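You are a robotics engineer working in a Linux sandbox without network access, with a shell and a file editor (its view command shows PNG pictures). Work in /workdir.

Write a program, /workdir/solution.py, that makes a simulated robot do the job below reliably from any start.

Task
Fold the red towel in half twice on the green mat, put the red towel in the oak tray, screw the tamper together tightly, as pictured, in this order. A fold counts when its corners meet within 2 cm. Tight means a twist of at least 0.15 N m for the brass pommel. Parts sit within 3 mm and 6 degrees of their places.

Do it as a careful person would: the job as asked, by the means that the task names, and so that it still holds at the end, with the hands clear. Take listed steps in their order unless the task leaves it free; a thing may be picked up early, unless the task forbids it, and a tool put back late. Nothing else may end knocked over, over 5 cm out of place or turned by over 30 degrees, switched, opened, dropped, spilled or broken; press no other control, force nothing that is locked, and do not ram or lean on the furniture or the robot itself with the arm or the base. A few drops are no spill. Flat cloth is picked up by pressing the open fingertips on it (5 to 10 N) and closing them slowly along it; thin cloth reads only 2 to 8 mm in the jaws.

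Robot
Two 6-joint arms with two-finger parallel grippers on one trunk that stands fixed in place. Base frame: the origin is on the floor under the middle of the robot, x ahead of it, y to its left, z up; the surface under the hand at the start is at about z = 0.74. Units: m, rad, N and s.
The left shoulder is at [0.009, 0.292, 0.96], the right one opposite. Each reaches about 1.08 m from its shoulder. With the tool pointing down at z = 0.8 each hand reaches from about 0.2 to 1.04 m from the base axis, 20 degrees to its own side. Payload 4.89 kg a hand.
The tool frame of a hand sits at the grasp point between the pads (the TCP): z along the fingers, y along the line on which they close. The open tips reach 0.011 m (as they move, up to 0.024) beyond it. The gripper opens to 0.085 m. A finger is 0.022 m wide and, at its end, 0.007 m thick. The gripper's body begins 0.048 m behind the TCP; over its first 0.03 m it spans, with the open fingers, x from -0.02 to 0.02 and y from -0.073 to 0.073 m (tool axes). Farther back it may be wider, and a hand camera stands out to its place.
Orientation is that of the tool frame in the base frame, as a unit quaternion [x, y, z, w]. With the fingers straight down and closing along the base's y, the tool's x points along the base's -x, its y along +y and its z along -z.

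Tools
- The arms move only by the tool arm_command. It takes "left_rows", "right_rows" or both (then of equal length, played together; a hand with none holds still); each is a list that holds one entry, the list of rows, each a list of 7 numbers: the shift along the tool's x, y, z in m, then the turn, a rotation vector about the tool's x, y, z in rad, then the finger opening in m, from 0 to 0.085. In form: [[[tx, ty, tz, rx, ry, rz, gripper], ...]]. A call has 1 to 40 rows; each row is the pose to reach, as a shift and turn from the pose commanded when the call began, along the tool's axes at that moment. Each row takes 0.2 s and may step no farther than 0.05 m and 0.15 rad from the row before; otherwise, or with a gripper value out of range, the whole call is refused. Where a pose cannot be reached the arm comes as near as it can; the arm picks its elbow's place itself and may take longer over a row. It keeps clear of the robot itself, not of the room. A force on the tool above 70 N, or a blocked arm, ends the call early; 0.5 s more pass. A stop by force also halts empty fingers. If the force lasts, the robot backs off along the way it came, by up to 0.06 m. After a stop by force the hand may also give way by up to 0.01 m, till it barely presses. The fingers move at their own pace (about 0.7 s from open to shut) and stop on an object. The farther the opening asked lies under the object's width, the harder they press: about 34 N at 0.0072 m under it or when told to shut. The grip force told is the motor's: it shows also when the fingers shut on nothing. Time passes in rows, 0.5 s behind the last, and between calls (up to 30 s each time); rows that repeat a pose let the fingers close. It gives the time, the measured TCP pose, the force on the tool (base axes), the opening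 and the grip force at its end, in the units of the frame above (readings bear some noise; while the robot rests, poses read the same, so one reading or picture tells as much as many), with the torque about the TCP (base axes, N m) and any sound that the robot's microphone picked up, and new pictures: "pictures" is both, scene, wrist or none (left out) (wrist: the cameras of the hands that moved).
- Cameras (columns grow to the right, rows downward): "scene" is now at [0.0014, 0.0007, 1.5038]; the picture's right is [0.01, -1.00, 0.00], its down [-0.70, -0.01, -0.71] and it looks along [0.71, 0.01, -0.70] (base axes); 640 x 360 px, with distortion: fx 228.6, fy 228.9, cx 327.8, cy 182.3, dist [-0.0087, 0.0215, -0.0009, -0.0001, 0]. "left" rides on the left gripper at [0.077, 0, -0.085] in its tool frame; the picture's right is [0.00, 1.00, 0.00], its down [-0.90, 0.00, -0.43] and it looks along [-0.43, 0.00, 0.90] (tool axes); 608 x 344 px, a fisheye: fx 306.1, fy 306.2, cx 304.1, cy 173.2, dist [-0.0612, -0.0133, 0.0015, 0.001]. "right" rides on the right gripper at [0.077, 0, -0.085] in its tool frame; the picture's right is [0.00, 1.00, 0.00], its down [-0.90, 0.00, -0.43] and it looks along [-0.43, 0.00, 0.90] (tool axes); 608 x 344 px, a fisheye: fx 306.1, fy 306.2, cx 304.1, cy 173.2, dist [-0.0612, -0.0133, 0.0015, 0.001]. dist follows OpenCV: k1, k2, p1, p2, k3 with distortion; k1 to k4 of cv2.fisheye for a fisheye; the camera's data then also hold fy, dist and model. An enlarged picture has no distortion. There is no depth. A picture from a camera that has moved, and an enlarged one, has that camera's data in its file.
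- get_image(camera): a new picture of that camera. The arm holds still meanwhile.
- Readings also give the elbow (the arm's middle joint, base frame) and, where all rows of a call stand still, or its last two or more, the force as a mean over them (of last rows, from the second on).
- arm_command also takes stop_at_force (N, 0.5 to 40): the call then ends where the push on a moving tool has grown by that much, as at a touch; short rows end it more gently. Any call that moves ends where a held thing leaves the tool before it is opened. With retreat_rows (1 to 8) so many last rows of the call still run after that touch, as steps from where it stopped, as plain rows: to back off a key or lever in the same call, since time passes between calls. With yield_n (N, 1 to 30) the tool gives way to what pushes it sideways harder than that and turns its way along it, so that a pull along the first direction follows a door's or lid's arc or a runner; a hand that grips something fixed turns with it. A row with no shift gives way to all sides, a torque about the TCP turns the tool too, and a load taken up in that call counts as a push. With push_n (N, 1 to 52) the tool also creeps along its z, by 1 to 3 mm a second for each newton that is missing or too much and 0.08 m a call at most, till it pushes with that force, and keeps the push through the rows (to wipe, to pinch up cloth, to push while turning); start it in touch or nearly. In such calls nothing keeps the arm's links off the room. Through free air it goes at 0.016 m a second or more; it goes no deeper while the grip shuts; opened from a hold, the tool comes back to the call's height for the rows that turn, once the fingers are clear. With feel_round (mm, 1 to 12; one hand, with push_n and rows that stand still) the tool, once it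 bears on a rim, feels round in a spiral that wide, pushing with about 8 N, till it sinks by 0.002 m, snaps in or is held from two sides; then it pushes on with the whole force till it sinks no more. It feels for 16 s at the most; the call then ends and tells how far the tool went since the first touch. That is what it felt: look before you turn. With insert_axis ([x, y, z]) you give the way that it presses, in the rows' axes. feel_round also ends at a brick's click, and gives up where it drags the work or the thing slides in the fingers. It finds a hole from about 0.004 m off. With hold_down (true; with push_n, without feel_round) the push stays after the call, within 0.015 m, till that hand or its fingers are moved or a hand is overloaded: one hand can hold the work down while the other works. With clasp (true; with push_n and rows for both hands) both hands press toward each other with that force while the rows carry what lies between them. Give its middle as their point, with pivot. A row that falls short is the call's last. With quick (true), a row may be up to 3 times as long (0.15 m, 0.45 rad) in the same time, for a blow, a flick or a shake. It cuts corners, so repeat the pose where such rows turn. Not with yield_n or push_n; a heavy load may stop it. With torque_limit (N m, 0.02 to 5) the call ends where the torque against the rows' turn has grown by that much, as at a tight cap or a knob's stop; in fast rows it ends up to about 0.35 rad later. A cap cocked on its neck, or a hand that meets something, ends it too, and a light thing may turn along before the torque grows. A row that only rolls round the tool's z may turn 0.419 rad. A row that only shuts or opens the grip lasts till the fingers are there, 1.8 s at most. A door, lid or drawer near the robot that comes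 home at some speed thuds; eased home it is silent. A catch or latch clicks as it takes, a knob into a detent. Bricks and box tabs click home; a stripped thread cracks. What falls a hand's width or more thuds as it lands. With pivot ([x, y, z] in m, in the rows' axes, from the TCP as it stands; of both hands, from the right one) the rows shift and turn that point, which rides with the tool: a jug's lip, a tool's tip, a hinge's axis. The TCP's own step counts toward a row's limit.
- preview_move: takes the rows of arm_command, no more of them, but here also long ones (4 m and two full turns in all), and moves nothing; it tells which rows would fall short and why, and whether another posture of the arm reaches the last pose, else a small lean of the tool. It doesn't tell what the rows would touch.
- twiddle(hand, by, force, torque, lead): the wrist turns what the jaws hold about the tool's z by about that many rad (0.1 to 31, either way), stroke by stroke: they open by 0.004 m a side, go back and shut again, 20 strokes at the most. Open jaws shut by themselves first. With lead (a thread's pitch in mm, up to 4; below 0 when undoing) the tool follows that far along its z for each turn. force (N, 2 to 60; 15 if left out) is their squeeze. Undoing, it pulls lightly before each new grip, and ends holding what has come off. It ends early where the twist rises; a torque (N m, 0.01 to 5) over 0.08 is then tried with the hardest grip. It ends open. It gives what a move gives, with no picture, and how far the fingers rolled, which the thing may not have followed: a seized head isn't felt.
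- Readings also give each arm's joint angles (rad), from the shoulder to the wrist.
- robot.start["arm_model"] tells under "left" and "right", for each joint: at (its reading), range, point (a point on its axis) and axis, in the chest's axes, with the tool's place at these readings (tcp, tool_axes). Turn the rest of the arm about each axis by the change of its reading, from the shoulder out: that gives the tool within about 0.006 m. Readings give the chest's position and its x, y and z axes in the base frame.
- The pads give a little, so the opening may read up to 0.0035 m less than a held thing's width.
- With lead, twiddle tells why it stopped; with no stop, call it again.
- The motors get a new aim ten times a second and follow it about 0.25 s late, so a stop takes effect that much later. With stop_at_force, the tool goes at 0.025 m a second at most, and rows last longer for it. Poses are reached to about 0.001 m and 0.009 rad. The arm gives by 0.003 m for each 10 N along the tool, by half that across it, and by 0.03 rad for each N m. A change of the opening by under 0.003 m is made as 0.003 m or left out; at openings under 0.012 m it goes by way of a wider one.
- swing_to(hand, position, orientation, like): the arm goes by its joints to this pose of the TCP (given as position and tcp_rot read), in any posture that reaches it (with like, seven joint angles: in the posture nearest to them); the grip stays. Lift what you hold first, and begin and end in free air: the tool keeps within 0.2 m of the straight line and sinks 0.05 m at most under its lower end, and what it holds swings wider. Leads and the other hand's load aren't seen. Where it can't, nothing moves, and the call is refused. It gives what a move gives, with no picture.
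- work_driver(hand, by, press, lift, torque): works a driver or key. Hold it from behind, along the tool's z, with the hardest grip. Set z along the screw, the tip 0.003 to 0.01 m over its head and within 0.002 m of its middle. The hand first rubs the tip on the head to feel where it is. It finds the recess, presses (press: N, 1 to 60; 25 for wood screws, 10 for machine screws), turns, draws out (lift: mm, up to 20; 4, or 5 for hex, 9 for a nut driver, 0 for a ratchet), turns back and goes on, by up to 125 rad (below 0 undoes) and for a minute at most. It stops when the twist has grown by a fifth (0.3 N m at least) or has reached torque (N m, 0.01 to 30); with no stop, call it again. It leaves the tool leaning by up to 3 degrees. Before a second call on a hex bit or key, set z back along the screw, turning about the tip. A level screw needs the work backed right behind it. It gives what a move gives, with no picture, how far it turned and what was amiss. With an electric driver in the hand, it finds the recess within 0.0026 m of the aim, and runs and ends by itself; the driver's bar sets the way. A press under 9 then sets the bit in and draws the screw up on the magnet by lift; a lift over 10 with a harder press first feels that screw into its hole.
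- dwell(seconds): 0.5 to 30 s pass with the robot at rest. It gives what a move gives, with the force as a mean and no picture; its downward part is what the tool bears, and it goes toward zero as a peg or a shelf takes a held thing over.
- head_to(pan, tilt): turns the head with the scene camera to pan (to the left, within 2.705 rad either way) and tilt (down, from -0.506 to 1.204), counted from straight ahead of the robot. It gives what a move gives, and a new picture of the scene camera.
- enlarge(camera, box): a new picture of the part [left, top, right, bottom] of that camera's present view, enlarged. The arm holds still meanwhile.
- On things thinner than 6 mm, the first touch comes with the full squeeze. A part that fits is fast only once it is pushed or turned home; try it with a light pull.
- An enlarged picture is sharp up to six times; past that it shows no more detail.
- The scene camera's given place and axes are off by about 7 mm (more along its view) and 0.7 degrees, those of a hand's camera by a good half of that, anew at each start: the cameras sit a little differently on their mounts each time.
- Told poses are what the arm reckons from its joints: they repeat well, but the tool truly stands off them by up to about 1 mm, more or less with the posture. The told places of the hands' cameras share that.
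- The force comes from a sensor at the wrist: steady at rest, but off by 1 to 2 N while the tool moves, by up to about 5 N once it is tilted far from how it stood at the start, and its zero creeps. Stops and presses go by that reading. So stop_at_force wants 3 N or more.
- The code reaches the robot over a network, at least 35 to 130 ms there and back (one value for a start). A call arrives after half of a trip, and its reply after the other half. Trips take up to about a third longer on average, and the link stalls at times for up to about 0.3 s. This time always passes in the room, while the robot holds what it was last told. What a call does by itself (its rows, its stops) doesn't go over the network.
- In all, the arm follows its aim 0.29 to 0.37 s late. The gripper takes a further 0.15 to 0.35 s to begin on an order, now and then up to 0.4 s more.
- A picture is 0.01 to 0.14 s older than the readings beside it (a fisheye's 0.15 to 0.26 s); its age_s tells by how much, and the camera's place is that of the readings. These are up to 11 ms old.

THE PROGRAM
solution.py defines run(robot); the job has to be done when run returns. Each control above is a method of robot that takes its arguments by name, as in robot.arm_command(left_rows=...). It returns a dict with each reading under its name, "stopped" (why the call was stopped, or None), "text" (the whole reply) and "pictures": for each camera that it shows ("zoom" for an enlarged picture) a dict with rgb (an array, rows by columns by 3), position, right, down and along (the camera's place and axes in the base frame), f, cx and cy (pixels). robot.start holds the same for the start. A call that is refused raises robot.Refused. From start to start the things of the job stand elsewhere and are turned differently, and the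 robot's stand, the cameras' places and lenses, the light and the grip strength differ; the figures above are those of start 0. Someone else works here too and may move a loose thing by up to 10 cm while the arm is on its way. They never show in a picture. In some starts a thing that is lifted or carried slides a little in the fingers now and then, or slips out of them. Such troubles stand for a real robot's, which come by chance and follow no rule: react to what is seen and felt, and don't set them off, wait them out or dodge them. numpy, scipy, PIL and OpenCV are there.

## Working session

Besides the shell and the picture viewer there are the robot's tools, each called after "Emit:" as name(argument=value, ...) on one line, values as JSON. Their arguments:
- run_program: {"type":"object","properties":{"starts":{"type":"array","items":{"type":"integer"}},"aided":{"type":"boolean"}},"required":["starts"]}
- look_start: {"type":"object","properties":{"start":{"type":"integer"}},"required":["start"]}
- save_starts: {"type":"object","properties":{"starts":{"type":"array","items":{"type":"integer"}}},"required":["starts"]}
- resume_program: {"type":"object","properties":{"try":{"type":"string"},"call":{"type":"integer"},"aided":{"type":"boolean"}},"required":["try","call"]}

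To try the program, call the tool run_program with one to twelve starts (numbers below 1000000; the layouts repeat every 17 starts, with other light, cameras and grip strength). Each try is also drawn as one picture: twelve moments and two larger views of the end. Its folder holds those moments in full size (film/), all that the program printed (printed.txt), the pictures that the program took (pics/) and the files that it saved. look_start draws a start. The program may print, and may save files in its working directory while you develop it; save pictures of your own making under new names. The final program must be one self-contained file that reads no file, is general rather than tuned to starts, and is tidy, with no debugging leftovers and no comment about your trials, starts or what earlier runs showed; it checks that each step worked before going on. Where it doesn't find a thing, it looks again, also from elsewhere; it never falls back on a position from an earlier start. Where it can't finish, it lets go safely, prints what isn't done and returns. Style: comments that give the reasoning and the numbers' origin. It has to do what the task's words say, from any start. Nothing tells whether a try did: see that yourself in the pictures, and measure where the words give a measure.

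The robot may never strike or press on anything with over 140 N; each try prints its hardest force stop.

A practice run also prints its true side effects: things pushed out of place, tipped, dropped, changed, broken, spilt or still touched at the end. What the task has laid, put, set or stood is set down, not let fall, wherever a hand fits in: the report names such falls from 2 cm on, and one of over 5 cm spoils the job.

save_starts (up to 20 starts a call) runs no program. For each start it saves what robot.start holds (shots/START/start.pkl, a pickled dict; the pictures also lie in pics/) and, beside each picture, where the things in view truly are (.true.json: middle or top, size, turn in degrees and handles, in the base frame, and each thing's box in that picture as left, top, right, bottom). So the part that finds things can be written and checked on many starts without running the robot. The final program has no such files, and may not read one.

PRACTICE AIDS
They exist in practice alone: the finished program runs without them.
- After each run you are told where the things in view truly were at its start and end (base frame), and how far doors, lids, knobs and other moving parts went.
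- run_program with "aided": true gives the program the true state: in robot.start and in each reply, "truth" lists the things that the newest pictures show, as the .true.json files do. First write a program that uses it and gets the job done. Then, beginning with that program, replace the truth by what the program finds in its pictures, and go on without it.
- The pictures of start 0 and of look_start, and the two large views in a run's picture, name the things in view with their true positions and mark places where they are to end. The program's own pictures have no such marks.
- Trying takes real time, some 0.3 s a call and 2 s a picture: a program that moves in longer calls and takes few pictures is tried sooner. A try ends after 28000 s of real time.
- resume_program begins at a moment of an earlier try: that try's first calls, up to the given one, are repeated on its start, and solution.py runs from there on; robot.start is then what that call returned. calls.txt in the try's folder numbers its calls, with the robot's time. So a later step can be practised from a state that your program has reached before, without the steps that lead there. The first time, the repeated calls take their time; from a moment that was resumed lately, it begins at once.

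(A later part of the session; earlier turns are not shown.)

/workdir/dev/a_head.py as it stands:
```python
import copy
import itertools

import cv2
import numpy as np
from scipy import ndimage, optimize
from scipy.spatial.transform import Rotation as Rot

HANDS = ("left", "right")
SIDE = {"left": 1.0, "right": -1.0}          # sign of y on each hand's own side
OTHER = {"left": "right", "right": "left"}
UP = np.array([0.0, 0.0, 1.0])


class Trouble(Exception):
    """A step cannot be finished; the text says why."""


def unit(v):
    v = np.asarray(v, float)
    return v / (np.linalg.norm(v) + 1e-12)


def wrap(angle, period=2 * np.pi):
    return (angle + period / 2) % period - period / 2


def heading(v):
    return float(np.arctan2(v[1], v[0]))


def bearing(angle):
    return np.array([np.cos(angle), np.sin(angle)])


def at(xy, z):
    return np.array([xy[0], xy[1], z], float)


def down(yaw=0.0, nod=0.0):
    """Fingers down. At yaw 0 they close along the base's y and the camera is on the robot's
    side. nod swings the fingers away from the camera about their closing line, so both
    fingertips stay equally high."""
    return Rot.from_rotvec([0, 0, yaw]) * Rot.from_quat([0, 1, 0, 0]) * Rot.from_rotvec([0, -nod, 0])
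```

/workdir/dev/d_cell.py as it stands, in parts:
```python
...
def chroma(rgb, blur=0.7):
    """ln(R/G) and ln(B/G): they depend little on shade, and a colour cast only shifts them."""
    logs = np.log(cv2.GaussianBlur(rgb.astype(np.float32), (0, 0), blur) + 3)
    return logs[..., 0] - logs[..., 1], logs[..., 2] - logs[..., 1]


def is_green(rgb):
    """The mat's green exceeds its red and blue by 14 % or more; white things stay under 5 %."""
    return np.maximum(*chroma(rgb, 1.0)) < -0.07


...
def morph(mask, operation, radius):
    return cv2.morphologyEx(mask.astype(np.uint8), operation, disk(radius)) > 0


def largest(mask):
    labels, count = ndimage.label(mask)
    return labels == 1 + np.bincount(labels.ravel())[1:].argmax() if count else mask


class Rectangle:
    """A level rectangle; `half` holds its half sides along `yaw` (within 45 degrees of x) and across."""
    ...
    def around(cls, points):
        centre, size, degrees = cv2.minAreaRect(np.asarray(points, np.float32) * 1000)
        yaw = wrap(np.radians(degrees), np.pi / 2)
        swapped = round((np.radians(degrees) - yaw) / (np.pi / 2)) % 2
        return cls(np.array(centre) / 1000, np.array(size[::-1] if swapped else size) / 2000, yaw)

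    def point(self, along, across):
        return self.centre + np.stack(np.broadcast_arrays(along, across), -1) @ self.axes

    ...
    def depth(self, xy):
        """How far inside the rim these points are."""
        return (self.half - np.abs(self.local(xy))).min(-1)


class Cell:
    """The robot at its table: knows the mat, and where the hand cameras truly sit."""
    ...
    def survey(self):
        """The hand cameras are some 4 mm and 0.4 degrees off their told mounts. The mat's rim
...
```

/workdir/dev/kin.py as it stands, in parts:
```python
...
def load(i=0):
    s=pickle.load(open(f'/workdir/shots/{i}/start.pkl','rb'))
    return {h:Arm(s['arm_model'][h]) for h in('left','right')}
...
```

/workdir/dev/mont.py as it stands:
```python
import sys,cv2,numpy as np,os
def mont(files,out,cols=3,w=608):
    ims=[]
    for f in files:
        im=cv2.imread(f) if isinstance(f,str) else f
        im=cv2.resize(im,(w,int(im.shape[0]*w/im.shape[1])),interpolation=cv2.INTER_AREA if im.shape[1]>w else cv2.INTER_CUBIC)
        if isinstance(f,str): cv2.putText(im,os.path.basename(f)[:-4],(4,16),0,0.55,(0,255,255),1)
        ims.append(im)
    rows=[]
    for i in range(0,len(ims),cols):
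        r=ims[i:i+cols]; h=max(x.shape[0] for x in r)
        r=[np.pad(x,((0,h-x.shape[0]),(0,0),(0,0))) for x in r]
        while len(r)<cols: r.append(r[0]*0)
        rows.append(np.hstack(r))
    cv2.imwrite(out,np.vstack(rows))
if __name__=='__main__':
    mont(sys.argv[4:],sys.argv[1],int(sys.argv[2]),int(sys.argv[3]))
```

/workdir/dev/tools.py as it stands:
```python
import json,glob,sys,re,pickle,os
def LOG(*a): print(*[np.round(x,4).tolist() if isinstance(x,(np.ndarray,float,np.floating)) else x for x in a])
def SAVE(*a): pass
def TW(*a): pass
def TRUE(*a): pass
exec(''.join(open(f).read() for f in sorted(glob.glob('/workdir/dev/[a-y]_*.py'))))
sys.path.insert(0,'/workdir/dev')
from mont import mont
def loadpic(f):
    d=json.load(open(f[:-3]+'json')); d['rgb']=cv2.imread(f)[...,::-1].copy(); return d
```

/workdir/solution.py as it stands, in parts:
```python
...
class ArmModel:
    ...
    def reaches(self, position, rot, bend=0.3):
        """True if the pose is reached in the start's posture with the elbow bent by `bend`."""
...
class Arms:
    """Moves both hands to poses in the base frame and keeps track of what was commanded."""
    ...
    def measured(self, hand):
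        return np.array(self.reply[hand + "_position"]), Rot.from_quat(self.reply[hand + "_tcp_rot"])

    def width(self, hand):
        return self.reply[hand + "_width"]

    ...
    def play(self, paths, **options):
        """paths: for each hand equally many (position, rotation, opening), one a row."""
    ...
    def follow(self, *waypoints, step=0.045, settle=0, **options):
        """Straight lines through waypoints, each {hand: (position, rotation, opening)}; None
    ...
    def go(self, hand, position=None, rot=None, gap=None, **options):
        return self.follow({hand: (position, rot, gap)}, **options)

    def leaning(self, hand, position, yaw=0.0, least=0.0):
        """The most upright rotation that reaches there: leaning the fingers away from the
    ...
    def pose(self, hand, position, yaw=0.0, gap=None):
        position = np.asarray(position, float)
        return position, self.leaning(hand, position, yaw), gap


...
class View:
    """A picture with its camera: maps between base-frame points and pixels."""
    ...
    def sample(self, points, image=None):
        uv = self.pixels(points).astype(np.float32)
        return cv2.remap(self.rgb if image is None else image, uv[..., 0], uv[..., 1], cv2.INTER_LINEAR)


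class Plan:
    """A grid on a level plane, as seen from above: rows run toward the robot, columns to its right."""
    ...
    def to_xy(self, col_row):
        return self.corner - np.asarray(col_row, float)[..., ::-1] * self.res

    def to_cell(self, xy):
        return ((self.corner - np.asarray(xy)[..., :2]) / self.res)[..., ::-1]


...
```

```bash
cd /workdir; cat > dev/e_look.py <<'EOF'


# ---------------------------------------------------------------------------- seeing the towel

LONG, SHORT = 0.344, 0.244      # the towel's sides, measured on the mat


def red_cloth(rgb, mat_tint, blur=0.7):
    """Against the mat's colour the towel's red adds about 1.0 to ln(R/G) and its cream stripes 0.3.
    Oak, brass and the floor are reddish too, but far poorer in blue."""
    red, blue = np.array(chroma(rgb, blur)) - np.reshape(mat_tint, (2, 1, 1))
    return (red > 0.7) & (blue > -0.15), red > 0.2


def mat_tint(rgb):
    green = is_green(rgb)
    return [np.median(c[green]) for c in chroma(rgb)]


class Top:
    """The towel as one picture shows it, redrawn from straight above at 1 mm a cell."""

    def __init__(self, view, mat, z=MAT + 0.002):
        self.plan = plan = Plan(mat.centre, mat.half + [0.06, 0.14], z)
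        self.rgb = view.sample(plan.points)
        inside = mat.depth(plan.xy) > 0.003
        self.red, other = red_cloth(self.rgb, mat_tint(self.rgb))
        self.red = morph(self.red, cv2.MORPH_OPEN, 1)
        body = largest(morph(self.red, cv2.MORPH_CLOSE, 9))         # bridges the 8 mm stripes
        hems = other & inside & morph(body, cv2.MORPH_DILATE, 12)   # stripes along the outline
        self.mask = ndimage.binary_fill_holes(largest(morph(hems | (body & (self.red | other | ~inside)), cv2.MORPH_OPEN, 2)))
        self.area = self.mask.sum() * plan.res ** 2
        self.cream = np.clip(1 - (chroma(self.rgb)[0] - mat_tint(self.rgb)[0] - 0.3) / 0.7, 0, 1)

    def cells(self, image, xy):
        col_row = self.plan.to_cell(xy)
        return ndimage.map_coordinates(image.astype(np.float32), [col_row[..., 1], col_row[..., 0]], order=1)

    def outline(self):
        """Points 1 mm apart, counterclockwise."""
        contours = cv2.findContours(self.mask.astype(np.uint8), cv2.RETR_EXTERNAL, cv2.CHAIN_APPROX_NONE)[0]
        xy = ndimage.gaussian_filter1d(self.plan.to_xy(contours[0][:, 0]), 1.5, axis=0, mode="wrap")
        arc = np.r_[0, np.cumsum(np.linalg.norm(np.diff(xy, axis=0), axis=1))]
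        return np.stack([np.interp(np.arange(0, arc[-1], 0.001), arc, c) for c in xy.T], -1)

    def tips(self):
        """Where the outline turns outward by 40 degrees or more within 15 mm either way."""
        xy = self.outline()
        ahead, behind = np.roll(xy, -15, 0) - xy, np.roll(xy, 15, 0) - xy
        turn = wrap(np.arctan2(*ahead.T[::-1]) - np.arctan2(*-behind.T[::-1]))
        peaks = np.flatnonzero((turn == ndimage.maximum_filter1d(turn, 31, mode="wrap")) & (turn > 0.7))
        return [Tip(xy[k], unit(unit(ahead[k]) + unit(behind[k])), np.pi - turn[k]) for k in peaks]

    def weave(self):
        """The stripes' direction at each cell as exp(4i * angle), times their contrast."""
        smooth = cv2.GaussianBlur(self.cream, (0, 0), 1.5)
        slope = -cv2.Sobel(smooth, cv2.CV_32F, 0, 1) - 1j * cv2.Sobel(smooth, cv2.CV_32F, 1, 0)
        return slope ** 4 / (np.abs(slope) ** 2 + 1e-9) * morph(self.mask, cv2.MORPH_ERODE, 4)

    def runs_along(self, weave, p, q):
        """1 if a band of cloth beside the line pq has its stripes along and across that line."""
        along = unit(q - p)
        line = p + np.arange(0, np.linalg.norm(q - p), 0.002)[:, None, None] * along
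        scores = []
        for side in (-1, 1):
            band = line + side * np.arange(0.006, 0.045, 0.002)[:, None] * [-along[1], along[0]]
            fit = (weave * np.exp(-4j * heading(along))).real
            scores.append(self.cells(fit, band).sum() / (self.cells(np.abs(weave), band).sum() + 1e-6)
                          * self.cells(self.mask, band).mean())
        return max(scores)


class Tip:
    def __init__(self, xy, inward, angle=np.pi / 2):
        self.xy, self.inward, self.angle, self.corner = xy, inward, angle, 0.0


def look_down(cell, hand="left"):
    """From 0.33 m the camera sees the whole mat short of the fingertips; the other hand stands aside."""
    arms, mat, other = cell.arms, cell.mat, OTHER[hand]
    arms.follow({hand: arms.pose(hand, at(mat.point(-0.045, SIDE[hand] * 0.02), MAT + 0.33), 0, 0.085),
                 other: arms.pose(other, at(mat.point(-0.06, SIDE[other] * 0.29), MAT + 0.22), 0, 0.04)}, settle=1)
    top = Top(cell.view(hand), mat)
    KEEP(cell, top)
    return top
EOF
cat > dev/f_cloth.py <<'EOF'


# ---------------------------------------------------------------------------- handling cloth

TIP = 0.024     # the shut fingertips lie this far beyond the TCP


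def fingertips(arms, hand):
    return arms.pos[hand] + arms.rot[hand].apply([0, 0, TIP])


def tip_pose(arms, hand, point, yaw, gap=None):
    """The pose that puts the fingertips at this point."""
    rot = arms.leaning(hand, np.asarray(point) + TIP * UP, yaw)
    return point - rot.apply([0, 0, TIP]), rot, gap


class Pinch:
    """How a hand takes a tip of cloth: one finger on the cloth and one beyond the tip, closing
    along the tip's middle line, with the camera turned toward `away` as far as that allows."""

    def __init__(self, arms, hand, tip, away, inset=0.008, gap=0.035, level=MAT):
        self.hand, self.gap, self.cost = hand, gap, np.inf
        self.xy = tip.xy + inset * tip.inward
        choices = []
        for skew, flip, nod in itertools.product(np.arange(-1.2, 1.21, 0.2), (0, np.pi), (0, 0.15, 0.3, 0.45, 0.6)):
            yaw = -SIDE[hand] * 0.8 + wrap(heading(tip.inward) + np.pi / 2 + skew + flip + SIDE[hand] * 0.8)
            if abs(yaw + SIDE[hand] * 0.8) < 2.2:
                choices.append((abs(skew) + 1.5 * nod + 0.3 * (1 + bearing(yaw) @ away) ** 2, yaw, nod))
        for cost, yaw, nod in sorted(choices):
            rot = down(yaw, nod)
            position = at(self.xy, level + 0.011 * np.sin(nod)) - rot.apply([0, 0, TIP])    # 0.011: half a finger
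            if all(arms.model[hand].reaches(position + lift * UP, rot, bend) for lift, bend in ((0, 0.3), (0.07, 0.15))):
                self.cost, self.yaw, self.rot, self.position = cost, yaw, rot, position
                break


def pinch(cell, pinches):
    """Presses the open tips on the cloth with 6 N, shuts them and lifts by 2 cm."""
    arms = cell.arms
    arms.follow({p.hand: (p.position + 0.07 * UP, p.rot, p.gap) for p in pinches}, settle=1, pictures="wrist")
    arms.follow({p.hand: (p.position + 0.003 * UP, p.rot, p.gap) for p in pinches}, settle=1)
    TW(arms, 'down')
    arms.play({p.hand: [(arms.pos[p.hand], arms.rot[p.hand], p.gap * k) for k in (1, 1, 1, 1, 0.6, 0, 0)]
               for p in pinches}, push_n=6)
    TW(arms, 'shut')
    arms.follow({p.hand: (arms.pos[p.hand] + 0.02 * UP, None, 0) for p in pinches}, settle=1, pictures="wrist")
    TW(arms, 'up')


def let_go(arms, hands):
    arms.follow({h: (None, None, 0.025) for h in hands}, settle=1)
    arms.follow({h: (arms.pos[h] + 0.07 * UP, None, None) for h in hands})


def abreast(cell, along, half, height, across=0.012):
    """Both hands side by side over the mat, jaws in the plane of the cloth, cameras outward."""
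    return {h: tip_pose(cell.arms, h, at(cell.mat.point(along, across + SIDE[h] * half), MAT + height),
                        cell.mat.yaw - SIDE[h] * np.pi / 2) for h in HANDS}


def hanging_length(cell, picture):
    """How far the towel hangs below the fingertips, by the head's picture."""
    arms = cell.arms
    left, right = (fingertips(arms, h) for h in HANDS)
    drop = np.arange(0, 0.45, 0.003)
    points = (left + right) / 2 + np.arange(-0.25, 0.25, 0.003)[:, None] * unit(right - left) - drop[:, None, None] * UP
    view = View(picture)
    sheet = view.sample(points)
    red = red_cloth(sheet, mat_tint(View(cell.robot.start["pictures"]["scene"]).rgb))[0]
    red = largest(morph(red, cv2.MORPH_CLOSE, 4))
    SAVE('sheet', np.hstack([sheet, sheet * red[..., None]]))
    return drop[red.any(1)].max() if red.any() else 0.0


def spread_between(cell, pinches):
    """Lifts the towel by two points, draws it taut, and drags it over the table's front edge
    onto the mat: whatever hangs is pulled out straight and lands with its corners trailing."""
    arms, mat = cell.arms, cell.mat
    ends = {p.hand: p for p in pinches}
    middle, line = (ends["left"].xy + ends["right"].xy) / 2, ends["left"].xy - ends["right"].xy
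    half, angle, goal = np.linalg.norm(line) / 2 - 0.003, wrap(heading(line) - mat.yaw - np.pi / 2), mat.point(-0.06, 0.012)
    path = []
    for k, height in ((0.1, 0.12), (0.4, 0.24), (0.7, 0.32), (1.0, 0.36)):
        way = bearing(mat.yaw + np.pi / 2 + (1 - k) * angle)
        path.append({h: tip_pose(arms, h, at(middle + k * (goal - middle) + SIDE[h] * half * way, MAT + height),
                                 p.yaw + k * (mat.yaw - SIDE[h] * np.pi / 2 - p.yaw)) for h, p in ends.items()})
    arms.follow(*path, settle=1)
    TW(arms, 'lifted')
    reply = arms.follow({h: (arms.pos[h] + at(SIDE[h] * (0.225 - half) * mat.axes[1], 0), None, None) for h in HANDS},
                        step=0.005, stop_at_force=3, pictures="scene")
    TW(arms, 'taut')
    span = np.linalg.norm(fingertips(arms, "left") - fingertips(arms, "right"))
    if not reply["stopped"]:
        lay_from_one(cell, max(HANDS, key=arms.width))
        return None
    length = hanging_length(cell, reply["pictures"]["scene"])
    LOG('span', span, 'length', length)
    SAVE('hang', cell.robot.enlarge(camera='scene', box=[240, 40, 420, 220])['pictures']['zoom']['rgb'])
    half = min(span / 2 - 0.002, mat.half[1] - 0.022)
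    end = min(-mat.half[0] + 0.025 + length, mat.half[0] - 0.025)
    extra = max(length - 0.26, 0)
    path = [abreast(cell, cell.front - 0.04, half, min(length + 0.05, 0.36)), abreast(cell, cell.front - 0.04, half, 0.14),
            abreast(cell, cell.front + 0.05, half, 0.05)]
    if extra:
        path += [abreast(cell, end, half, 0.05 + 1.5 * extra), abreast(cell, end - 0.04, half, 0.03)]
    else:
        path += [abreast(cell, end - 0.06, half, 0.02)]
    arms.follow(*path, abreast(cell, end, half, 0.01), step=0.04)
    TW(arms, 'laid')
    let_go(arms, HANDS)
    return span


def lay_from_one(cell, hand):
    """Drags the towel across the mat from one hand, so that its lowest corner trails."""
    arms, mat, side, other = cell.arms, cell.mat, SIDE[hand], OTHER[hand]
    LOG('one hand', hand)
    arms.follow({hand: tip_pose(arms, hand, at(mat.point(-0.03, -side * 0.12), MAT + 0.44), 0),
                 other: arms.pose(other, at(mat.point(-0.06, -side * 0.42), MAT + 0.3), 0)}, settle=3)
    arms.follow(*[{hand: tip_pose(arms, hand, at(mat.point(-0.03, side * across), MAT + height), 0)}
                  for across, height in ((-0.06, 0.36), (0.15, 0.12), (0.13, 0.04), (0.15, 0.015))], step=0.035)
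    let_go(arms, [hand])


def flat_corners(top):
    """The towel's rectangle if it lies open and smooth, else None."""
    box = Rectangle.around(top.outline())
    LOG('box', box.half * 2, box.yaw, 'area', top.area / (LONG * SHORT), 'fill', top.area / (4 * box.half.prod()))
    return box if top.area > 0.93 * LONG * SHORT and top.area > 0.92 * 4 * box.half.prod() else None


def choose_pair(cell, top, random):
    tips, weave, ranked = top.tips(), top.weave(), []
    AID(cell, tips)
    for a, b in itertools.combinations(tips, 2):
        apart = np.linalg.norm(a.xy - b.xy)
        if apart > 0.15:
            hem = top.runs_along(weave, a.xy, b.xy)
            score = a.corner + b.corner + 2 * min(apart, LONG) / LONG + 2 * max(hem, 0) ** 2 * np.clip((apart - 0.25) / 0.06, 0, 1)
            ranked.append((score + random.uniform(0, 0.2), a, b, hem))
    for score, a, b, hem in sorted(ranked, key=lambda r: -r[0]):
        choices = []
        for left, right in ((a, b), (b, a)):
            way = unit(left.xy - right.xy)
            if way[1] > -0.3:
                pinches = [Pinch(cell.arms, h, tip, SIDE[h] * way, *((0.008, 0.035) if tip.corner > 0.5 else (0.016, 0.05)))
                           for h, tip in zip(HANDS, (left, right))]
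                choices.append((sum(p.cost for p in pinches) - way[1], pinches))
        cost, pinches = min(choices, key=lambda c: c[0])
        if np.isfinite(cost):
            LOG('pair', a.xy, b.xy, a.corner, b.corner, 'hem', hem, 'score', score, 'cost', cost, [round(p.yaw, 2) for p in pinches])
            MARK(top, tips, pinches)
            return pinches
    return None


def spread(cell, random):
    for _ in range(6):
        top = look_down(cell)
        box = flat_corners(top)
        if box:
            return top, box
        pinches = choose_pair(cell, top, random)
        if pinches:
            pinch(cell, pinches)
            spread_between(cell, pinches)
        else:
            tip = max(top.tips(), key=lambda t: t.corner - t.angle)
            hand = "left" if tip.xy[1] > 0 else "right"
            pinch(cell, [Pinch(cell.arms, hand, tip, np.array([-1, 0]), 0.016, 0.05)])
            lay_from_one(cell, hand)
    raise Trouble("the towel does not lie open")
EOF
cat > dev/g_fold.py <<'EOF'


# ---------------------------------------------------------------------------- folding

def corner_tips(top, box):
    """The outline's points nearest to the rectangle's corners, keyed by (far, left) as +-1."""
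    xy = top.outline()
    local = box.local(xy)
    return {(f, s): Tip(xy[(local @ [f, s]).argmax()], -unit(np.array([f, s]) @ box.axes))
            for f in (-1, 1) for s in (-1, 1)}


def arch(arms, hand, start, end, height, yaws):
    """Fingertip poses that turn a flap over from start to end."""
    steps = ((0.08, 0.35), (0.25, 0.75), (0.5, 1.0), (0.7, 0.8), (0.87, 0.4), (1.0, 0.0))
    return [tip_pose(arms, hand, at(start + k * (end - start), MAT + 0.012 + rise * height),
                     yaws[0] + k * (yaws[1] - yaws[0])) for k, rise in steps]


def fold_lengthwise(cell, top, box):
    arms, tips = cell.arms, corner_tips(top, box)
    pinches = [Pinch(arms, h, tips[1, SIDE[h]], SIDE[h] * box.axes[1]) for h in HANDS]
    pinch(cell, pinches)
    paths = [arch(arms, p.hand, p.xy, tips[-1, SIDE[p.hand]].xy + 0.006 * tips[-1, SIDE[p.hand]].inward, 0.085,
                  (p.yaw, box.yaw - SIDE[p.hand] * np.pi / 2)) for p in pinches]
    arms.follow(*[dict(zip(HANDS, poses)) for poses in zip(*paths)], step=0.03, settle=1, pictures="wrist")
    TW(arms, 'fold1')
    let_go(arms, HANDS)


def fold_across(cell, top, box):
    arms, tips = cell.arms, corner_tips(top, box)
    start, end = ((tips[1, s].xy + tips[-1, s].xy) / 2 for s in (-1, 1))
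    way = unit(end - start)
    arms.go("left", *arms.pose("left", at(cell.mat.point(-0.06, 0.42), MAT + 0.25), 0))
    grip = Pinch(arms, "right", Tip(start, way), np.array([-1, 0]), 0.010, 0.04)
    pinch(cell, [grip])
    arms.follow(*[{"right": pose} for pose in arch(arms, "right", grip.xy, end - 0.004 * way, 0.12, (grip.yaw,) * 2)],
                step=0.03, settle=1, pictures="wrist")
    TW(arms, 'fold2')
    let_go(arms, ["right"])


def carry_to_tray(cell, top, box, tray):
    arms, tips = cell.arms, corner_tips(top, box)
    start = (tips[1, 1].xy + tips[-1, 1].xy) / 2
    grip = Pinch(arms, "left", Tip(start, -box.axes[1]), np.array([-1, 0]), 0.014, 0.05)
    pinch(cell, [grip])
    yaw = tray.yaw - np.pi / 2
    arms.follow({"left": tip_pose(arms, "left", at(grip.xy - 0.06 * box.axes[1], MAT + 0.14), grip.yaw)},
                {"left": tip_pose(arms, "left", at(grip.xy - 0.06 * box.axes[1], MAT + 0.23), grip.yaw)}, step=0.03)
    TW(arms, 'stack up')
    arms.go("left", *tip_pose(arms, "left", at(tray.point(-0.095, 0), MAT + 0.22), yaw), step=0.03, settle=4)
    TW(arms, 'over tray')
    SAVE('hang', cell.robot.enlarge(camera='scene', box=[200, 80, 340, 220])['pictures']['zoom']['rgb'])
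    arms.follow(*[{"left": tip_pose(arms, "left", at(tray.point(along, 0), MAT + height), yaw)}
                  for along, height in ((-0.095, 0.17), (-0.06, 0.145), (0.04, 0.05), (0.08, 0.018))], step=0.02, settle=1)
    TW(arms, 'in tray')
    let_go(arms, ["left"])
    arms.go("left", *arms.pose("left", at(tray.point(-0.05, 0), MAT + 0.25), 0, 0.085), settle=1, pictures="wrist")
    TW(arms, 'end')
EOF
cat > dev/z_run.py <<'EOF'


def run(robot):
    cell = Cell(robot)
    TW(cell.arms, 'start')
    cell.survey()
    try:
        top, box = spread(cell, np.random.default_rng(0))
        fold_lengthwise(cell, top, box)
        top = look_down(cell)
        fold_across(cell, top, Rectangle.around(top.outline()))
        top = look_down(cell)
        t = TRUE(robot.start, 'towel tray')
        carry_to_tray(cell, top, Rectangle.around(top.outline()), Rectangle(t['top'][:2], [0.108, 0.08], wrap(np.radians(t['yaw']), np.pi / 2)))
    except Trouble as trouble:
        print(trouble)
EOF
cat > dev/dbg.py <<'EOF'
import time as _time, pickle as _pickle
_T0=_time.time()
def LOG(*a):
    with open('log.txt','a') as f:
        f.write(' '.join(str(np.round(x,3).tolist()) if isinstance(x,(np.ndarray,float,np.floating)) else str(x) for x in a)+'\n')
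_N=[0]
def SAVE(name,im):
    _N[0]+=1
    cv2.imwrite(f'd{_N[0]:03d}_{name}.jpg',im[...,::-1] if im.ndim==3 else im,[cv2.IMWRITE_JPEG_QUALITY,90])
_TRUTH={}
def TRUE(reply,name):
    for t in reply.get('truth',[]): _TRUTH[t['name']]=t
    return _TRUTH.get(name)
def TW(a,tag):
    t=TRUE(a.reply,'red towel')
    LOG(f"[{a.reply['clock']:.0f}s/{_time.time()-_T0:.0f}]",tag,*( (t['own_corners'],t['lies_open']) if t else ()),'|',*[x for h in HANDS for x in (np.array(a.reply[h+'_position'])+a.measured(h)[1].apply([0,0,.024]),float(round(a.width(h)*1000,1)))], 'STOP' if a.reply['stopped'] else '', 'SHORT' if 'out of reach' in a.reply['text'] or 'short' in a.reply['text'] else '')
    if 'short' in a.reply['text'] or 'out of reach' in a.reply['text']: LOG('    TEXT',a.reply['text'][:300])
    return t and np.array(t['own_corners'])
def KEEP(cell,top):
    C=TW(cell.arms,'look'); SAVE('top',top.rgb)
    cv2.imwrite(f'k{_N[0]:03d}.png',top.rgb[...,::-1])
    with open(f'k{_N[0]:03d}.txt','w') as f: f.write(repr(dict(C=None if C is None else C.tolist(),mat=[cell.mat.centre.tolist(),cell.mat.half.tolist(),float(cell.mat.yaw)])))
    top.n=_N[0]
def AID(cell,tips):
    C=np.array(_TRUTH['red towel']['own_corners'])
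    for t in tips: t.corner=float(np.linalg.norm(C[:,:2]-t.xy,axis=1).min()<0.012)
def MARK(top,tips,pinches):
    im=top.rgb.copy(); P=lambda xy: tuple(int(round(v)) for v in top.plan.to_cell(xy))
    cv2.drawContours(im,cv2.findContours(top.mask.astype(np.uint8),0,1)[0],-1,(255,255,0),1)
    for t in tips: cv2.circle(im,P(t.xy),int(3+5*max(t.corner,0)),(0,255,255),1)
    for p in pinches:
        d=bearing(p.yaw+np.pi/2)*p.gap/2; cv2.line(im,P(p.xy-d),P(p.xy+d),(0,0,255),2)
    if 'red towel' in _TRUTH:
        for i,c in enumerate(_TRUTH['red towel']['own_corners']): cv2.putText(im,str(i),tuple(np.array(P(np.array(c)))+[-4,4]),0,0.45,(0,0,0),1)
    cv2.imwrite(f'd{top.n:03d}_top.jpg',im[...,::-1])
EOF
cat > build.sh <<'EOF'
#!/bin/bash
cd /workdir/dev; cat a_head.py dbg.py [b-y]_*.py ${1:-z_run.py} > ../solution.py; python3 -m py_compile ../solution.py
EOF
chmod +x build.sh; ./build.sh; python3 - <<'EOF'
exec(open('/workdir/dev/tools.py').read())
import time
mat=Rectangle([0.745,0.005],[0.147,0.212],0)
print(glob.glob('/workdir/runs/006_start7/pics/*.png'))
ims=[]
for f in sorted(glob.glob('/workdir/runs/006_start7/pics/*left.png'))[-2:]:
    top=Top(View(loadpic(f)),mat); tips=top.tips(); w=top.weave()
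    print(top.area/LONG/SHORT,[(np.round(t.xy,3).tolist(),round(t.angle,2)) for t in tips])
    for a,b in itertools.combinations(tips,2):
        if np.linalg.norm(a.xy-b.xy)>0.2: print(np.round(a.xy,2),np.round(b.xy,2),round(np.linalg.norm(a.xy-b.xy),3),round(top.runs_along(w,a.xy,b.xy),2))
    im=top.rgb.copy(); cv2.drawContours(im,cv2.findContours(top.mask.astype(np.uint8),0,1)[0],-1,(255,255,0),1); ims.append(im[...,::-1].copy())
mont(ims,'/workdir/m.png',2,700)
st=pickle.load(open('/workdir/shots/7/start.pkl','rb'))
class R: start=st
a=Arms(R()); t=time.time(); p=Pinch(a,'left',Tip(np.array([0.96,0.17]),unit([-1,-1])),np.array([0,1])); print(p.cost,p.yaw,time.time()-t)
EOF
```

```text
['/workdir/runs/006_start7/pics/047_left.png', '/workdir/runs/006_start7/pics/063_left.png', '/workdir/runs/006_start7/pics/064_zoom.png', '/workdir/runs/006_start7/pics/056_zoom.png', '/workdir/runs/006_start7/pics/042_left.png']
0.603018966831872 [([0.748, 0.066], np.float64(1.73)), ([0.648, 0.174], np.float64(2.34)), ([0.597, 0.158], np.float64(2.06)), ([0.614, -0.209], np.float64(2.35)), ([0.639, -0.224], np.float64(1.77)), ([0.813, -0.073], np.float64(1.73))]
[0.75 0.07] [ 0.61 -0.21] 0.306 -0.05
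[0.75 0.07] [ 0.64 -0.22] 0.309 -0.16
[0.65 0.17] [ 0.61 -0.21] 0.384 -0.25
[0.65 0.17] [ 0.64 -0.22] 0.397 -0.25
[0.65 0.17] [ 0.81 -0.07] 0.297 0.45
[0.6  0.16] [ 0.61 -0.21] 0.368 -0.01
[0.6  0.16] [ 0.64 -0.22] 0.384 -0.04
[0.6  0.16] [ 0.81 -0.07] 0.316 0.43
[ 0.61 -0.21] [ 0.81 -0.07] 0.241 0.51
[ 0.64 -0.22] [ 0.81 -0.07] 0.23 0.58
0.7540507052992756 [([0.721, 0.192], np.float64(1.66)), ([0.684, 0.192], np.float64(2.43)), ([0.583, 0.185], np.float64(1.6)), ([0.577, 0.136], np.float64(2.14)), ([0.589, -0.171], np.float64(1.74)), ([0.784, -0.148], np.float64(2.32))]
[0.72 0.19] [ 0.59 -0.17] 0.387 0.03
[0.72 0.19] [ 0.78 -0.15] 0.346 0.51
[0.68 0.19] [ 0.59 -0.17] 0.375 0.24
[0.68 0.19] [ 0.78 -0.15] 0.354 0.37
[0.58 0.19] [ 0.59 -0.17] 0.356 0.51
[0.58 0.19] [ 0.78 -0.15] 0.389 -0.15
[0.58 0.14] [ 0.59 -0.17] 0.308 0.52
[0.58 0.14] [ 0.78 -0.15] 0.351 -0.32
0.25073593128807165 -0.7853981633974485 0.012256145477294922
```

View /workdir/m.png

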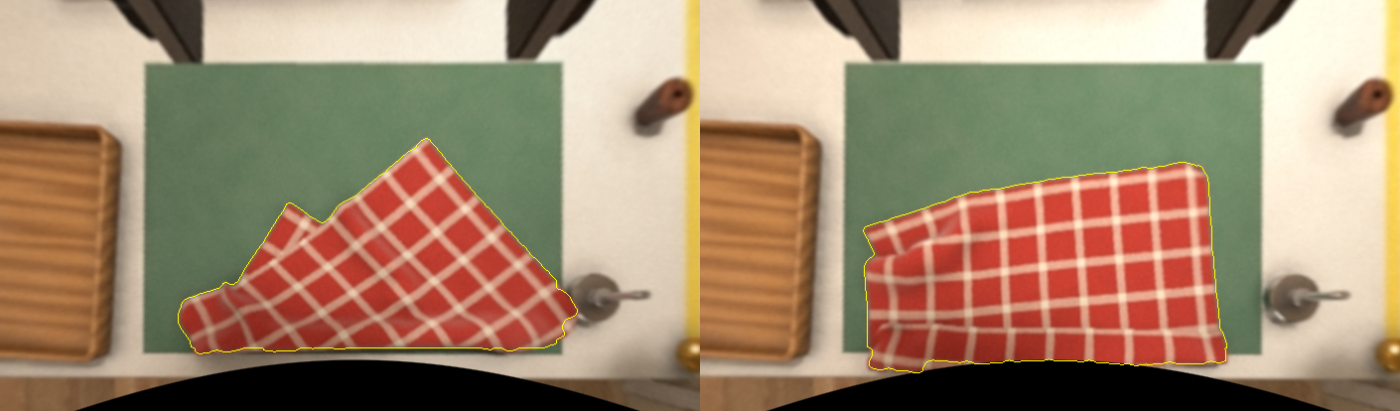

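```bash
cd /workdir; sed -i 's/2 \* max(hem, 0) \*\* 2/2 * np.clip(hem \/ 0.5, 0, 1) ** 2/' dev/f_cloth.py; sed -i 's/for _ in range(6):/for _ in range(5):/' dev/f_cloth.py; ./build.sh
```

```text
(no output)
```

Emit:
run_program(starts=[0,1,2,3,4,5,6,7], aided=true)

```text
start 0: the program ran to its end; ended at 225 s after 83 calls; force stops 0; side effects: none; picture: runs/007_start0/film.png
truly, at the start (base frame, m): red towel middle [0.752, -0.069, 0.759], its own corners [[0.696, -0.089, 0.743], [0.788, -0.161, 0.748], [0.823, -0.126, 0.743], [0.709, 0.045, 0.743]], 23% lying open; green mat top [0.795, -0.045, 0.742], turned -90.0 degrees; towel tray top [0.775, 0.306, 0.746], turned -90.0 degrees; tamping disc middle [0.908, -0.333, 0.777], turned -94.0 degrees; blue levelling collar middle [0.813, -0.302, 0.745], turned 6.0 degrees; walnut tamper grip middle [0.654, -0.443, 0.758], turned -44.0 degrees; brass pommel middle [0.731, -0.312, 0.749], turned -172.0 degrees; new seal middle [0.725, -0.453, 0.745], turned -90.0 degrees; cracked seal middle [0.81, -0.453, 0.745], turned -90.0 degrees; brass crown disc middle [0.705, -0.531, 0.745], turned -90.0 degrees; knurled nut middle [0.705, -0.603, 0.748], turned -90.0 degrees; yellow tray middle [0.77, -0.71, 0.751], turned -90.0 degrees; oak tray middle [0.775, 0.306, 0.754], turned -90.0 degrees
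truly, at the end (base frame, m): red towel middle [0.796, 0.317, 0.761], its own corners [[0.74, 0.241, 0.751], [0.81, 0.333, 0.747], [0.83, 0.211, 0.78], [0.864, 0.309, 0.747]], 25% lying open; green mat top [0.795, -0.045, 0.742], turned -90.0 degrees; towel tray top [0.775, 0.306, 0.746], turned -90.0 degrees; tamping disc middle [0.908, -0.333, 0.777], turned -94.0 degrees; blue levelling collar middle [0.813, -0.302, 0.745], turned 6.0 degrees; walnut tamper grip middle [0.654, -0.443, 0.758], turned -44.0 degrees; brass pommel middle [0.731, -0.312, 0.749], turned -172.0 degrees; new seal middle [0.725, -0.453, 0.745], turned -90.0 degrees; oak tray middle [0.775, 0.306, 0.754], turned -90.0 degrees; cracked seal middle [0.81, -0.453, 0.745], turned -90.0 degrees; brass crown disc middle [0.705, -0.531, 0.745], turned -90.0 degrees; knurled nut middle [0.705, -0.603, 0.748], turned -90.0 degrees; yellow tray middle [0.77, -0.71, 0.751], turned -90.0 degrees

start 1: the program ran to its end; ended at 173 s after 63 calls; force stops 0; side effects: none; picture: runs/007_start1/film.png
truly, at the start (base frame, m): red towel middle [0.83, -0.013, 0.76], its own corners [[0.754, -0.026, 0.746], [0.821, -0.111, 0.744], [0.84, -0.098, 0.759], [0.848, 0.105, 0.744]], 21% lying open; green mat top [0.845, 0.005, 0.742], turned -90.0 degrees; towel tray top [0.842, 0.336, 0.746], turned -90.0 degrees; tamping disc middle [0.814, -0.321, 0.777], turned -137.0 degrees; blue levelling collar middle [0.912, -0.229, 0.746], turned -125.0 degrees; walnut tamper grip middle [0.935, -0.33, 0.758], turned 19.0 degrees; brass pommel middle [0.72, -0.236, 0.749], turned 7.0 degrees; new seal middle [0.775, -0.403, 0.745], turned -90.0 degrees; brass crown disc middle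 [0.755, -0.481, 0.745], turned -90.0 degrees; knurled nut middle [0.755, -0.553, 0.748], turned -90.0 degrees; cracked seal middle [0.86, -0.403, 0.745], turned -90.0 degrees; oak tray middle [0.842, 0.336, 0.754], turned -90.0 degrees
truly, at the end (base frame, m): red towel middle [0.813, 0.02, 0.748], its own corners [[0.715, 0.106, 0.745], [0.828, -0.148, 0.764], [0.681, -0.074, 0.745], [0.849, 0.216, 0.759]], 53% lying open; green mat top [0.845, 0.005, 0.742], turned -90.0 degrees; towel tray top [0.842, 0.336, 0.746], turned -90.0 degrees; tamping disc middle [0.814, -0.321, 0.777], turned -137.0 degrees; blue levelling collar middle [0.912, -0.229, 0.746], turned -125.0 degrees; walnut tamper grip middle [0.935, -0.33, 0.758], turned 19.0 degrees; brass pommel middle [0.72, -0.236, 0.749], turned 7.0 degrees; oak tray middle [0.842, 0.336, 0.754], turned -90.0 degrees; cracked seal middle [0.86, -0.403, 0.745], turned -90.0 degrees; leaflet middle [1.124, -0.013, 0.873], turned -88.0 degrees; new seal middle [0.775, -0.403, 0.745], turned -90.0 degrees
the towel does not lie open

start 2: the program ran to its end; ended at 174 s after 63 calls; force stops 0; side effects: none; picture: runs/007_start2/film.png
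truly, at the start (base frame, m): red towel middle [0.862, 0.061, 0.762], its own corners [[0.81, 0.041, 0.744], [0.916, -0.017, 0.745], [0.929, 0.005, 0.747], [0.796, 0.152, 0.743]], 20% lying open; green mat top [0.845, 0.005, 0.742], turned -90.0 degrees; towel tray top [0.814, 0.347, 0.746], turned -93.0 degrees; tamping disc middle [0.955, -0.303, 0.777], turned 157.0 degrees; blue levelling collar middle [0.877, -0.252, 0.745], turned -93.0 degrees; walnut tamper grip middle [0.72, -0.26, 0.758], turned -9.0 degrees; brass pommel middle [0.784, -0.312, 0.749], turned 55.0 degrees; oak tray middle [0.814, 0.347, 0.754], turned -93.0 degrees; new seal middle [0.775, -0.403, 0.745], turned -90.0 degrees; brass crown disc middle [0.755, -0.481, 0.745], turned -90.0 degrees; cracked seal middle [0.86, -0.403, 0.745], turned -90.0 degrees; knurled nut middle [0.755, -0.553, 0.748], turned -90.0 degrees
truly, at the end (base frame, m): red towel middle [0.834, 0.2, 0.749], its own corners [[0.881, 0.123, 0.745], [0.65, 0.182, 0.71], [0.735, 0.16, 0.743], [0.957, 0.212, 0.772]], 51% lying open; green mat top [0.845, 0.005, 0.742], turned -90.0 degrees; towel tray top [0.814, 0.347, 0.746], turned -93.0 degrees; tamping disc middle [0.955, -0.303, 0.777], turned 157.0 degrees; blue levelling collar middle [0.877, -0.252, 0.745], turned -93.0 degrees; walnut tamper grip middle [0.72, -0.26, 0.758], turned -9.0 degrees; brass pommel middle [0.784, -0.312, 0.749], turned 55.0 degrees; oak tray middle [0.814, 0.347, 0.754], turned -93.0 degrees; new seal middle [0.775, -0.403, 0.745], turned -90.0 degrees; brass crown disc middle [0.755, -0.481, 0.745], turned -90.0 degrees; cracked seal middle [0.86, -0.403, 0.745], turned -90.0 degrees; knurled nut middle [0.755, -0.553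, 0.748], turned -90.0 degrees; yellow tray middle [0.82, -0.66, 0.751], turned -90.0 degrees; leaflet middle [1.109, -0.57, 0.873], turned -90.0 degrees
the towel does not lie open

start 3: the program ran to its end; ended at 140 s after 59 calls; force stops 0; side effects: none; picture: runs/007_start3/film.png
truly, at the start (base frame, m): red towel middle [0.783, -0.088, 0.763], its own corners [[0.728, -0.098, 0.743], [0.813, -0.185, 0.749], [0.817, -0.104, 0.795], [0.804, 0.027, 0.743]], 25% lying open; green mat top [0.745, -0.095, 0.742], turned -90.0 degrees; towel tray top [0.723, 0.239, 0.746], turned -91.0 degrees; tamping disc middle [1.057, -0.33, 0.777], turned -48.0 degrees; blue levelling collar middle [0.655, -0.357, 0.745], turned 100.0 degrees; walnut tamper grip middle [0.827, -0.474, 0.758], turned -178.0 degrees; brass pommel middle [0.758, -0.362, 0.749], turned -57.0 degrees; new seal middle [0.675, -0.503, 0.745], turned -90.0 degrees; brass crown disc middle [0.655, -0.581, 0.745], turned -90.0 degrees; knurled nut middle [0.655, -0.653, 0.748], turned -90.0 degrees; cracked seal middle [0.76, -0.503, 0.745], turned -90.0 degrees; oak tray middle [0.723, 0.239, 0.754], turned -91.0 degrees; yellow tray middle [0.72, -0.76, 0.751], turned -90.0 degrees
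truly, at the end (base frame, m): red towel middle [0.698, 0.18, 0.759], its own corners [[0.632, 0.066, 0.747], [0.802, 0.273, 0.747], [0.699, 0.267, 0.791], [0.631, 0.074, 0.743]], 33% lying open; green mat top [0.745, -0.095, 0.742], turned -90.0 degrees; towel tray top [0.723, 0.239, 0.746], turned -91.0 degrees; tamping disc middle [1.057, -0.33, 0.777], turned -48.0 degrees; blue levelling collar middle [0.655, -0.357, 0.745], turned 100.0 degrees; walnut tamper grip middle [0.827, -0.474, 0.758], turned -178.0 degrees; brass pommel middle [0.758, -0.362, 0.749], turned -57.0 degrees; new seal middle [0.675, -0.503, 0.745], turned -90.0 degrees; oak tray middle [0.723, 0.239, 0.754], turned -91.0 degrees; cracked seal middle [0.76, -0.503, 0.745], turned -90.0 degrees; brass crown disc middle [0.655, -0.581, 0.745], turned -90.0 degrees; knurled nut middle [0.655, -0.653, 0.748], turned -90.0 degrees; yellow tray middle [0.72, -0.76, 0.751], turned -90.0 degrees; leaflet middle [1.009, -0.67, 0.873], turned -90.0 degrees

start 4: the program ran to its end; ended at 167 s after 63 calls; force stops 0; side effects: none; picture: runs/007_start4/film.png
truly, at the start (base frame, m): red towel middle [0.814, 0.034, 0.758], its own corners [[0.756, 0.031, 0.743], [0.75, -0.1, 0.745], [0.862, -0.028, 0.743], [0.876, 0.157, 0.743]], 29% lying open; green mat top [0.795, -0.045, 0.742], turned -90.0 degrees; towel tray top [0.862, 0.291, 0.746], turned -89.0 degrees; tamping disc middle [0.944, -0.343, 0.777], turned -36.0 degrees; blue levelling collar middle [0.841, -0.289, 0.745], turned -2.0 degrees; walnut tamper grip middle [0.728, -0.295, 0.758], turned -98.0 degrees; brass pommel middle [0.728, -0.355, 0.749], turned 122.0 degrees; new seal middle [0.725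, -0.453, 0.745], turned -90.0 degrees; brass crown disc middle [0.705, -0.531, 0.745], turned -90.0 degrees; knurled nut middle [0.705, -0.603, 0.748], turned -90.0 degrees; cracked seal middle [0.81, -0.453, 0.745], turned -90.0 degrees
truly, at the end (base frame, m): red towel middle [0.767, 0.052, 0.755], its own corners [[0.721, 0.065, 0.743], [0.781, -0.027, 0.757], [0.766, -0.055, 0.743], [0.738, 0.063, 0.769]], 28% lying open; green mat top [0.795, -0.045, 0.742], turned -90.0 degrees; towel tray top [0.862, 0.291, 0.746], turned -89.0 degrees; tamping disc middle [0.944, -0.343, 0.777], turned -36.0 degrees; blue levelling collar middle [0.841, -0.289, 0.745], turned -2.0 degrees; walnut tamper grip middle [0.778, -0.33, 0.758], turned -87.0 degrees; brass pommel middle [0.728, -0.355, 0.749], turned 122.0 degrees; oak tray middle [0.862, 0.291, 0.754], turned -89.0 degrees; new seal middle [0.725, -0.453, 0.745], turned -90.0 degrees; brass crown disc middle [0.705, -0.531, 0.745], turned -90.0 degrees; cracked seal middle [0.81, -0.453, 0.745], turned -90.0 degrees; knurled nut middle [0.705, -0.603, 0.748], turned -90.0 degrees; yellow tray middle [0.77, -0.71, 0.751], turned -90.0 degrees; leaflet middle [1.059, -0.62, 0.873], turned -90.0 degrees
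the towel does not lie open

start 5: the program ran to its end; ended at 204 s after 83 calls; force stops 0; side effects: none; picture: runs/007_start5/film.png
truly, at the start (base frame, m): red towel middle [0.772, -0.002, 0.76], its own corners [[0.697, -0.026, 0.743], [0.777, -0.102, 0.748], [0.811, -0.078, 0.743], [0.759, 0.121, 0.744]], 25% lying open; green mat top [0.745, 0.005, 0.742], turned -90.0 degrees; towel tray top [0.755, 0.342, 0.746], turned -92.0 degrees; tamping disc middle [0.908, -0.184, 0.778], turned -156.0 degrees; blue levelling collar middle [0.783, -0.266, 0.745], turned -76.0 degrees; walnut tamper grip middle [0.86, -0.334, 0.758], turned 15.0 degrees; brass pommel middle [0.614, -0.304, 0.749], turned 46.0 degrees; oak tray middle [0.755, 0.342, 0.754], turned -92.0 degrees; new seal middle [0.675, -0.403, 0.745], turned -90.0 degrees; brass crown disc middle [0.655, -0.481, 0.745], turned -90.0 degrees; cracked seal middle [0.76, -0.403, 0.745], turned -90.0 degrees; knurled nut middle [0.655, -0.553, 0.748], turned -90.0 degrees
truly, at the end (base frame, m): red towel middle [0.722, 0.3, 0.765], its own corners [[0.67, 0.249, 0.741], [0.702, 0.366, 0.748], [0.839, 0.269, 0.759], [0.634, 0.301, 0.782]], 33% lying open; green mat top [0.745, 0.005, 0.742], turned -90.0 degrees; towel tray top [0.752, 0.334, 0.746], turned -92.0 degrees; tamping disc middle [0.908, -0.184, 0.778], turned -156.0 degrees; blue levelling collar middle [0.783, -0.266, 0.745], turned -76.0 degrees; walnut tamper grip middle [0.86, -0.334, 0.758], turned 15.0 degrees; brass pommel middle [0.614, -0.304, 0.749], turned 46.0 degrees; new seal middle [0.675, -0.403, 0.745], turned -90.0 degrees; oak tray middle [0.752, 0.334, 0.754], turned -92.0 degrees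; cracked seal middle [0.76, -0.403, 0.745], turned -90.0 degrees; brass crown disc middle [0.655, -0.481, 0.745], turned -90.0 degrees; knurled nut middle [0.655, -0.553, 0.748], turned -90.0 degrees; yellow tray middle [0.72, -0.66, 0.751], turned -90.0 degrees; leaflet middle [1.009, -0.57, 0.873], turned -90.0 degrees

start 6: the program ran to its end; ended at 184 s after 63 calls; force stops 0; side effects: none; picture: runs/007_start6/film.png
truly, at the start (base frame, m): red towel middle [0.882, 0.06, 0.76], its own corners [[0.809, 0.048, 0.745], [0.879, -0.044, 0.746], [0.907, -0.039, 0.745], [0.905, 0.193, 0.743]], 25% lying open; green mat top [0.845, 0.005, 0.742], turned -90.0 degrees; towel tray top [0.863, 0.351, 0.746], turned -93.0 degrees; tamping disc middle [1.043, -0.284, 0.777], turned -63.0 degrees; blue levelling collar middle [0.881, -0.296, 0.745], turned -7.0 degrees; walnut tamper grip middle [0.73, -0.26, 0.758], turned 67.0 degrees; brass pommel middle [0.763, -0.333, 0.749], turned 57.0 degrees; brass crown disc middle [0.755, -0.481, 0.745], turned -90.0 degrees; new seal middle [0.775, -0.403, 0.745], turned -90.0 degrees; knurled nut middle [0.755, -0.553, 0.748], turned -90.0 degrees; cracked seal middle [0.86, -0.403, 0.745], turned -90.0 degrees
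truly, at the end (base frame, m): red towel middle [0.895, -0.084, 0.75], its own corners [[0.776, -0.149, 0.743], [0.944, -0.162, 0.744], [0.971, -0.219, 0.743], [0.762, 0.052, 0.75]], 45% lying open; green mat top [0.845, 0.005, 0.742], turned -90.0 degrees; towel tray top [0.863, 0.351, 0.746], turned -93.0 degrees; tamping disc middle [1.043, -0.284, 0.777], turned -63.0 degrees; blue levelling collar middle [0.881, -0.296, 0.745], turned -7.0 degrees; walnut tamper grip middle [0.73, -0.26, 0.758], turned 67.0 degrees; brass pommel middle [0.763, -0.333, 0.749], turned 57.0 degrees; oak tray middle [0.863, 0.351, 0.754], turned -93.0 degrees; new seal middle [0.775, -0.403, 0.745], turned -90.0 degrees; brass crown disc middle [0.755, -0.481, 0.745], turned -90.0 degrees; cracked seal middle [0.86, -0.403, 0.745], turned -90.0 degrees; knurled nut middle [0.755, -0.553, 0.748], turned -90.0 degrees; leaflet middle [1.14, 0.083, 0.873], turned -89.0 degrees; yellow tray middle [0.82, -0.66, 0.751], turned -90.0 degrees; leaflet middle [1.109, -0.57, 0.873], turned -90.0 degrees
the towel does not lie open

start 7: the program ran to its end; ended at 173 s after 61 calls; force stops 0; side effects: none; picture: runs/007_start7/film.png
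truly, at the start (base frame, m): red towel middle [0.746, 0.007, 0.762], its own corners [[0.693, -0.021, 0.743], [0.791, -0.085, 0.749], [0.799, -0.05, 0.743], [0.687, 0.12, 0.744]], 22% lying open; green mat top [0.745, 0.005, 0.742], turned -90.0 degrees; towel tray top [0.707, 0.329, 0.746], turned -93.0 degrees; tamping disc middle [0.657, -0.235, 0.777], turned -125.0 degrees; blue levelling collar middle [0.998, -0.165, 0.745], turned 75.0 degrees; walnut tamper grip middle [0.841, -0.295, 0.758], turned 47.0 degrees; brass pommel middle [0.597, -0.343, 0.749], turned -39.0 degrees; new seal middle [0.675, -0.403, 0.745], turned -90.0 degrees; cracked seal middle [0.76, -0.403, 0.745], turned -90.0 degrees; brass crown disc middle [0.655, -0.481, 0.745], turned -90.0 degrees; knurled nut middle [0.655, -0.553, 0.748], turned -90.0 degrees; oak tray middle [0.707, 0.329, 0.754], turned -93.0 degrees; yellow tray middle [0.72, -0.66, 0.751], turned -90.0 degrees
truly, at the end (base frame, m): red towel middle [0.653, -0.034, 0.755], its own corners [[0.723, 0.002, 0.744], [0.702, -0.159, 0.743], [0.751, -0.088, 0.745], [0.64, 0.101, 0.755]], 37% lying open; green mat top [0.745, 0.005, 0.742], turned -90.0 degrees; towel tray top [0.707, 0.329, 0.746], turned -93.0 degrees; tamping disc middle [0.657, -0.235, 0.777], turned -125.0 degrees; blue levelling collar middle [0.998, -0.165, 0.745], turned 75.0 degrees; walnut tamper grip middle [0.841, -0.295, 0.758], turned 47.0 degrees; brass pommel middle [0.597, -0.343, 0.749], turned -39.0 degrees; new seal middle [0.675, -0.403, 0.745], turned -90.0 degrees; cracked seal middle [0.76, -0.403, 0.745], turned -90.0 degrees; oak tray middle [0.707, 0.329, 0.754], turned -93.0 degrees; brass crown disc middle [0.655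, -0.481, 0.745], turned -90.0 degrees; leaflet middle [1.059, 0.101, 0.873], turned -89.0 degrees; knurled nut middle [0.655, -0.553, 0.748], turned -90.0 degrees
the towel does not lie open
```

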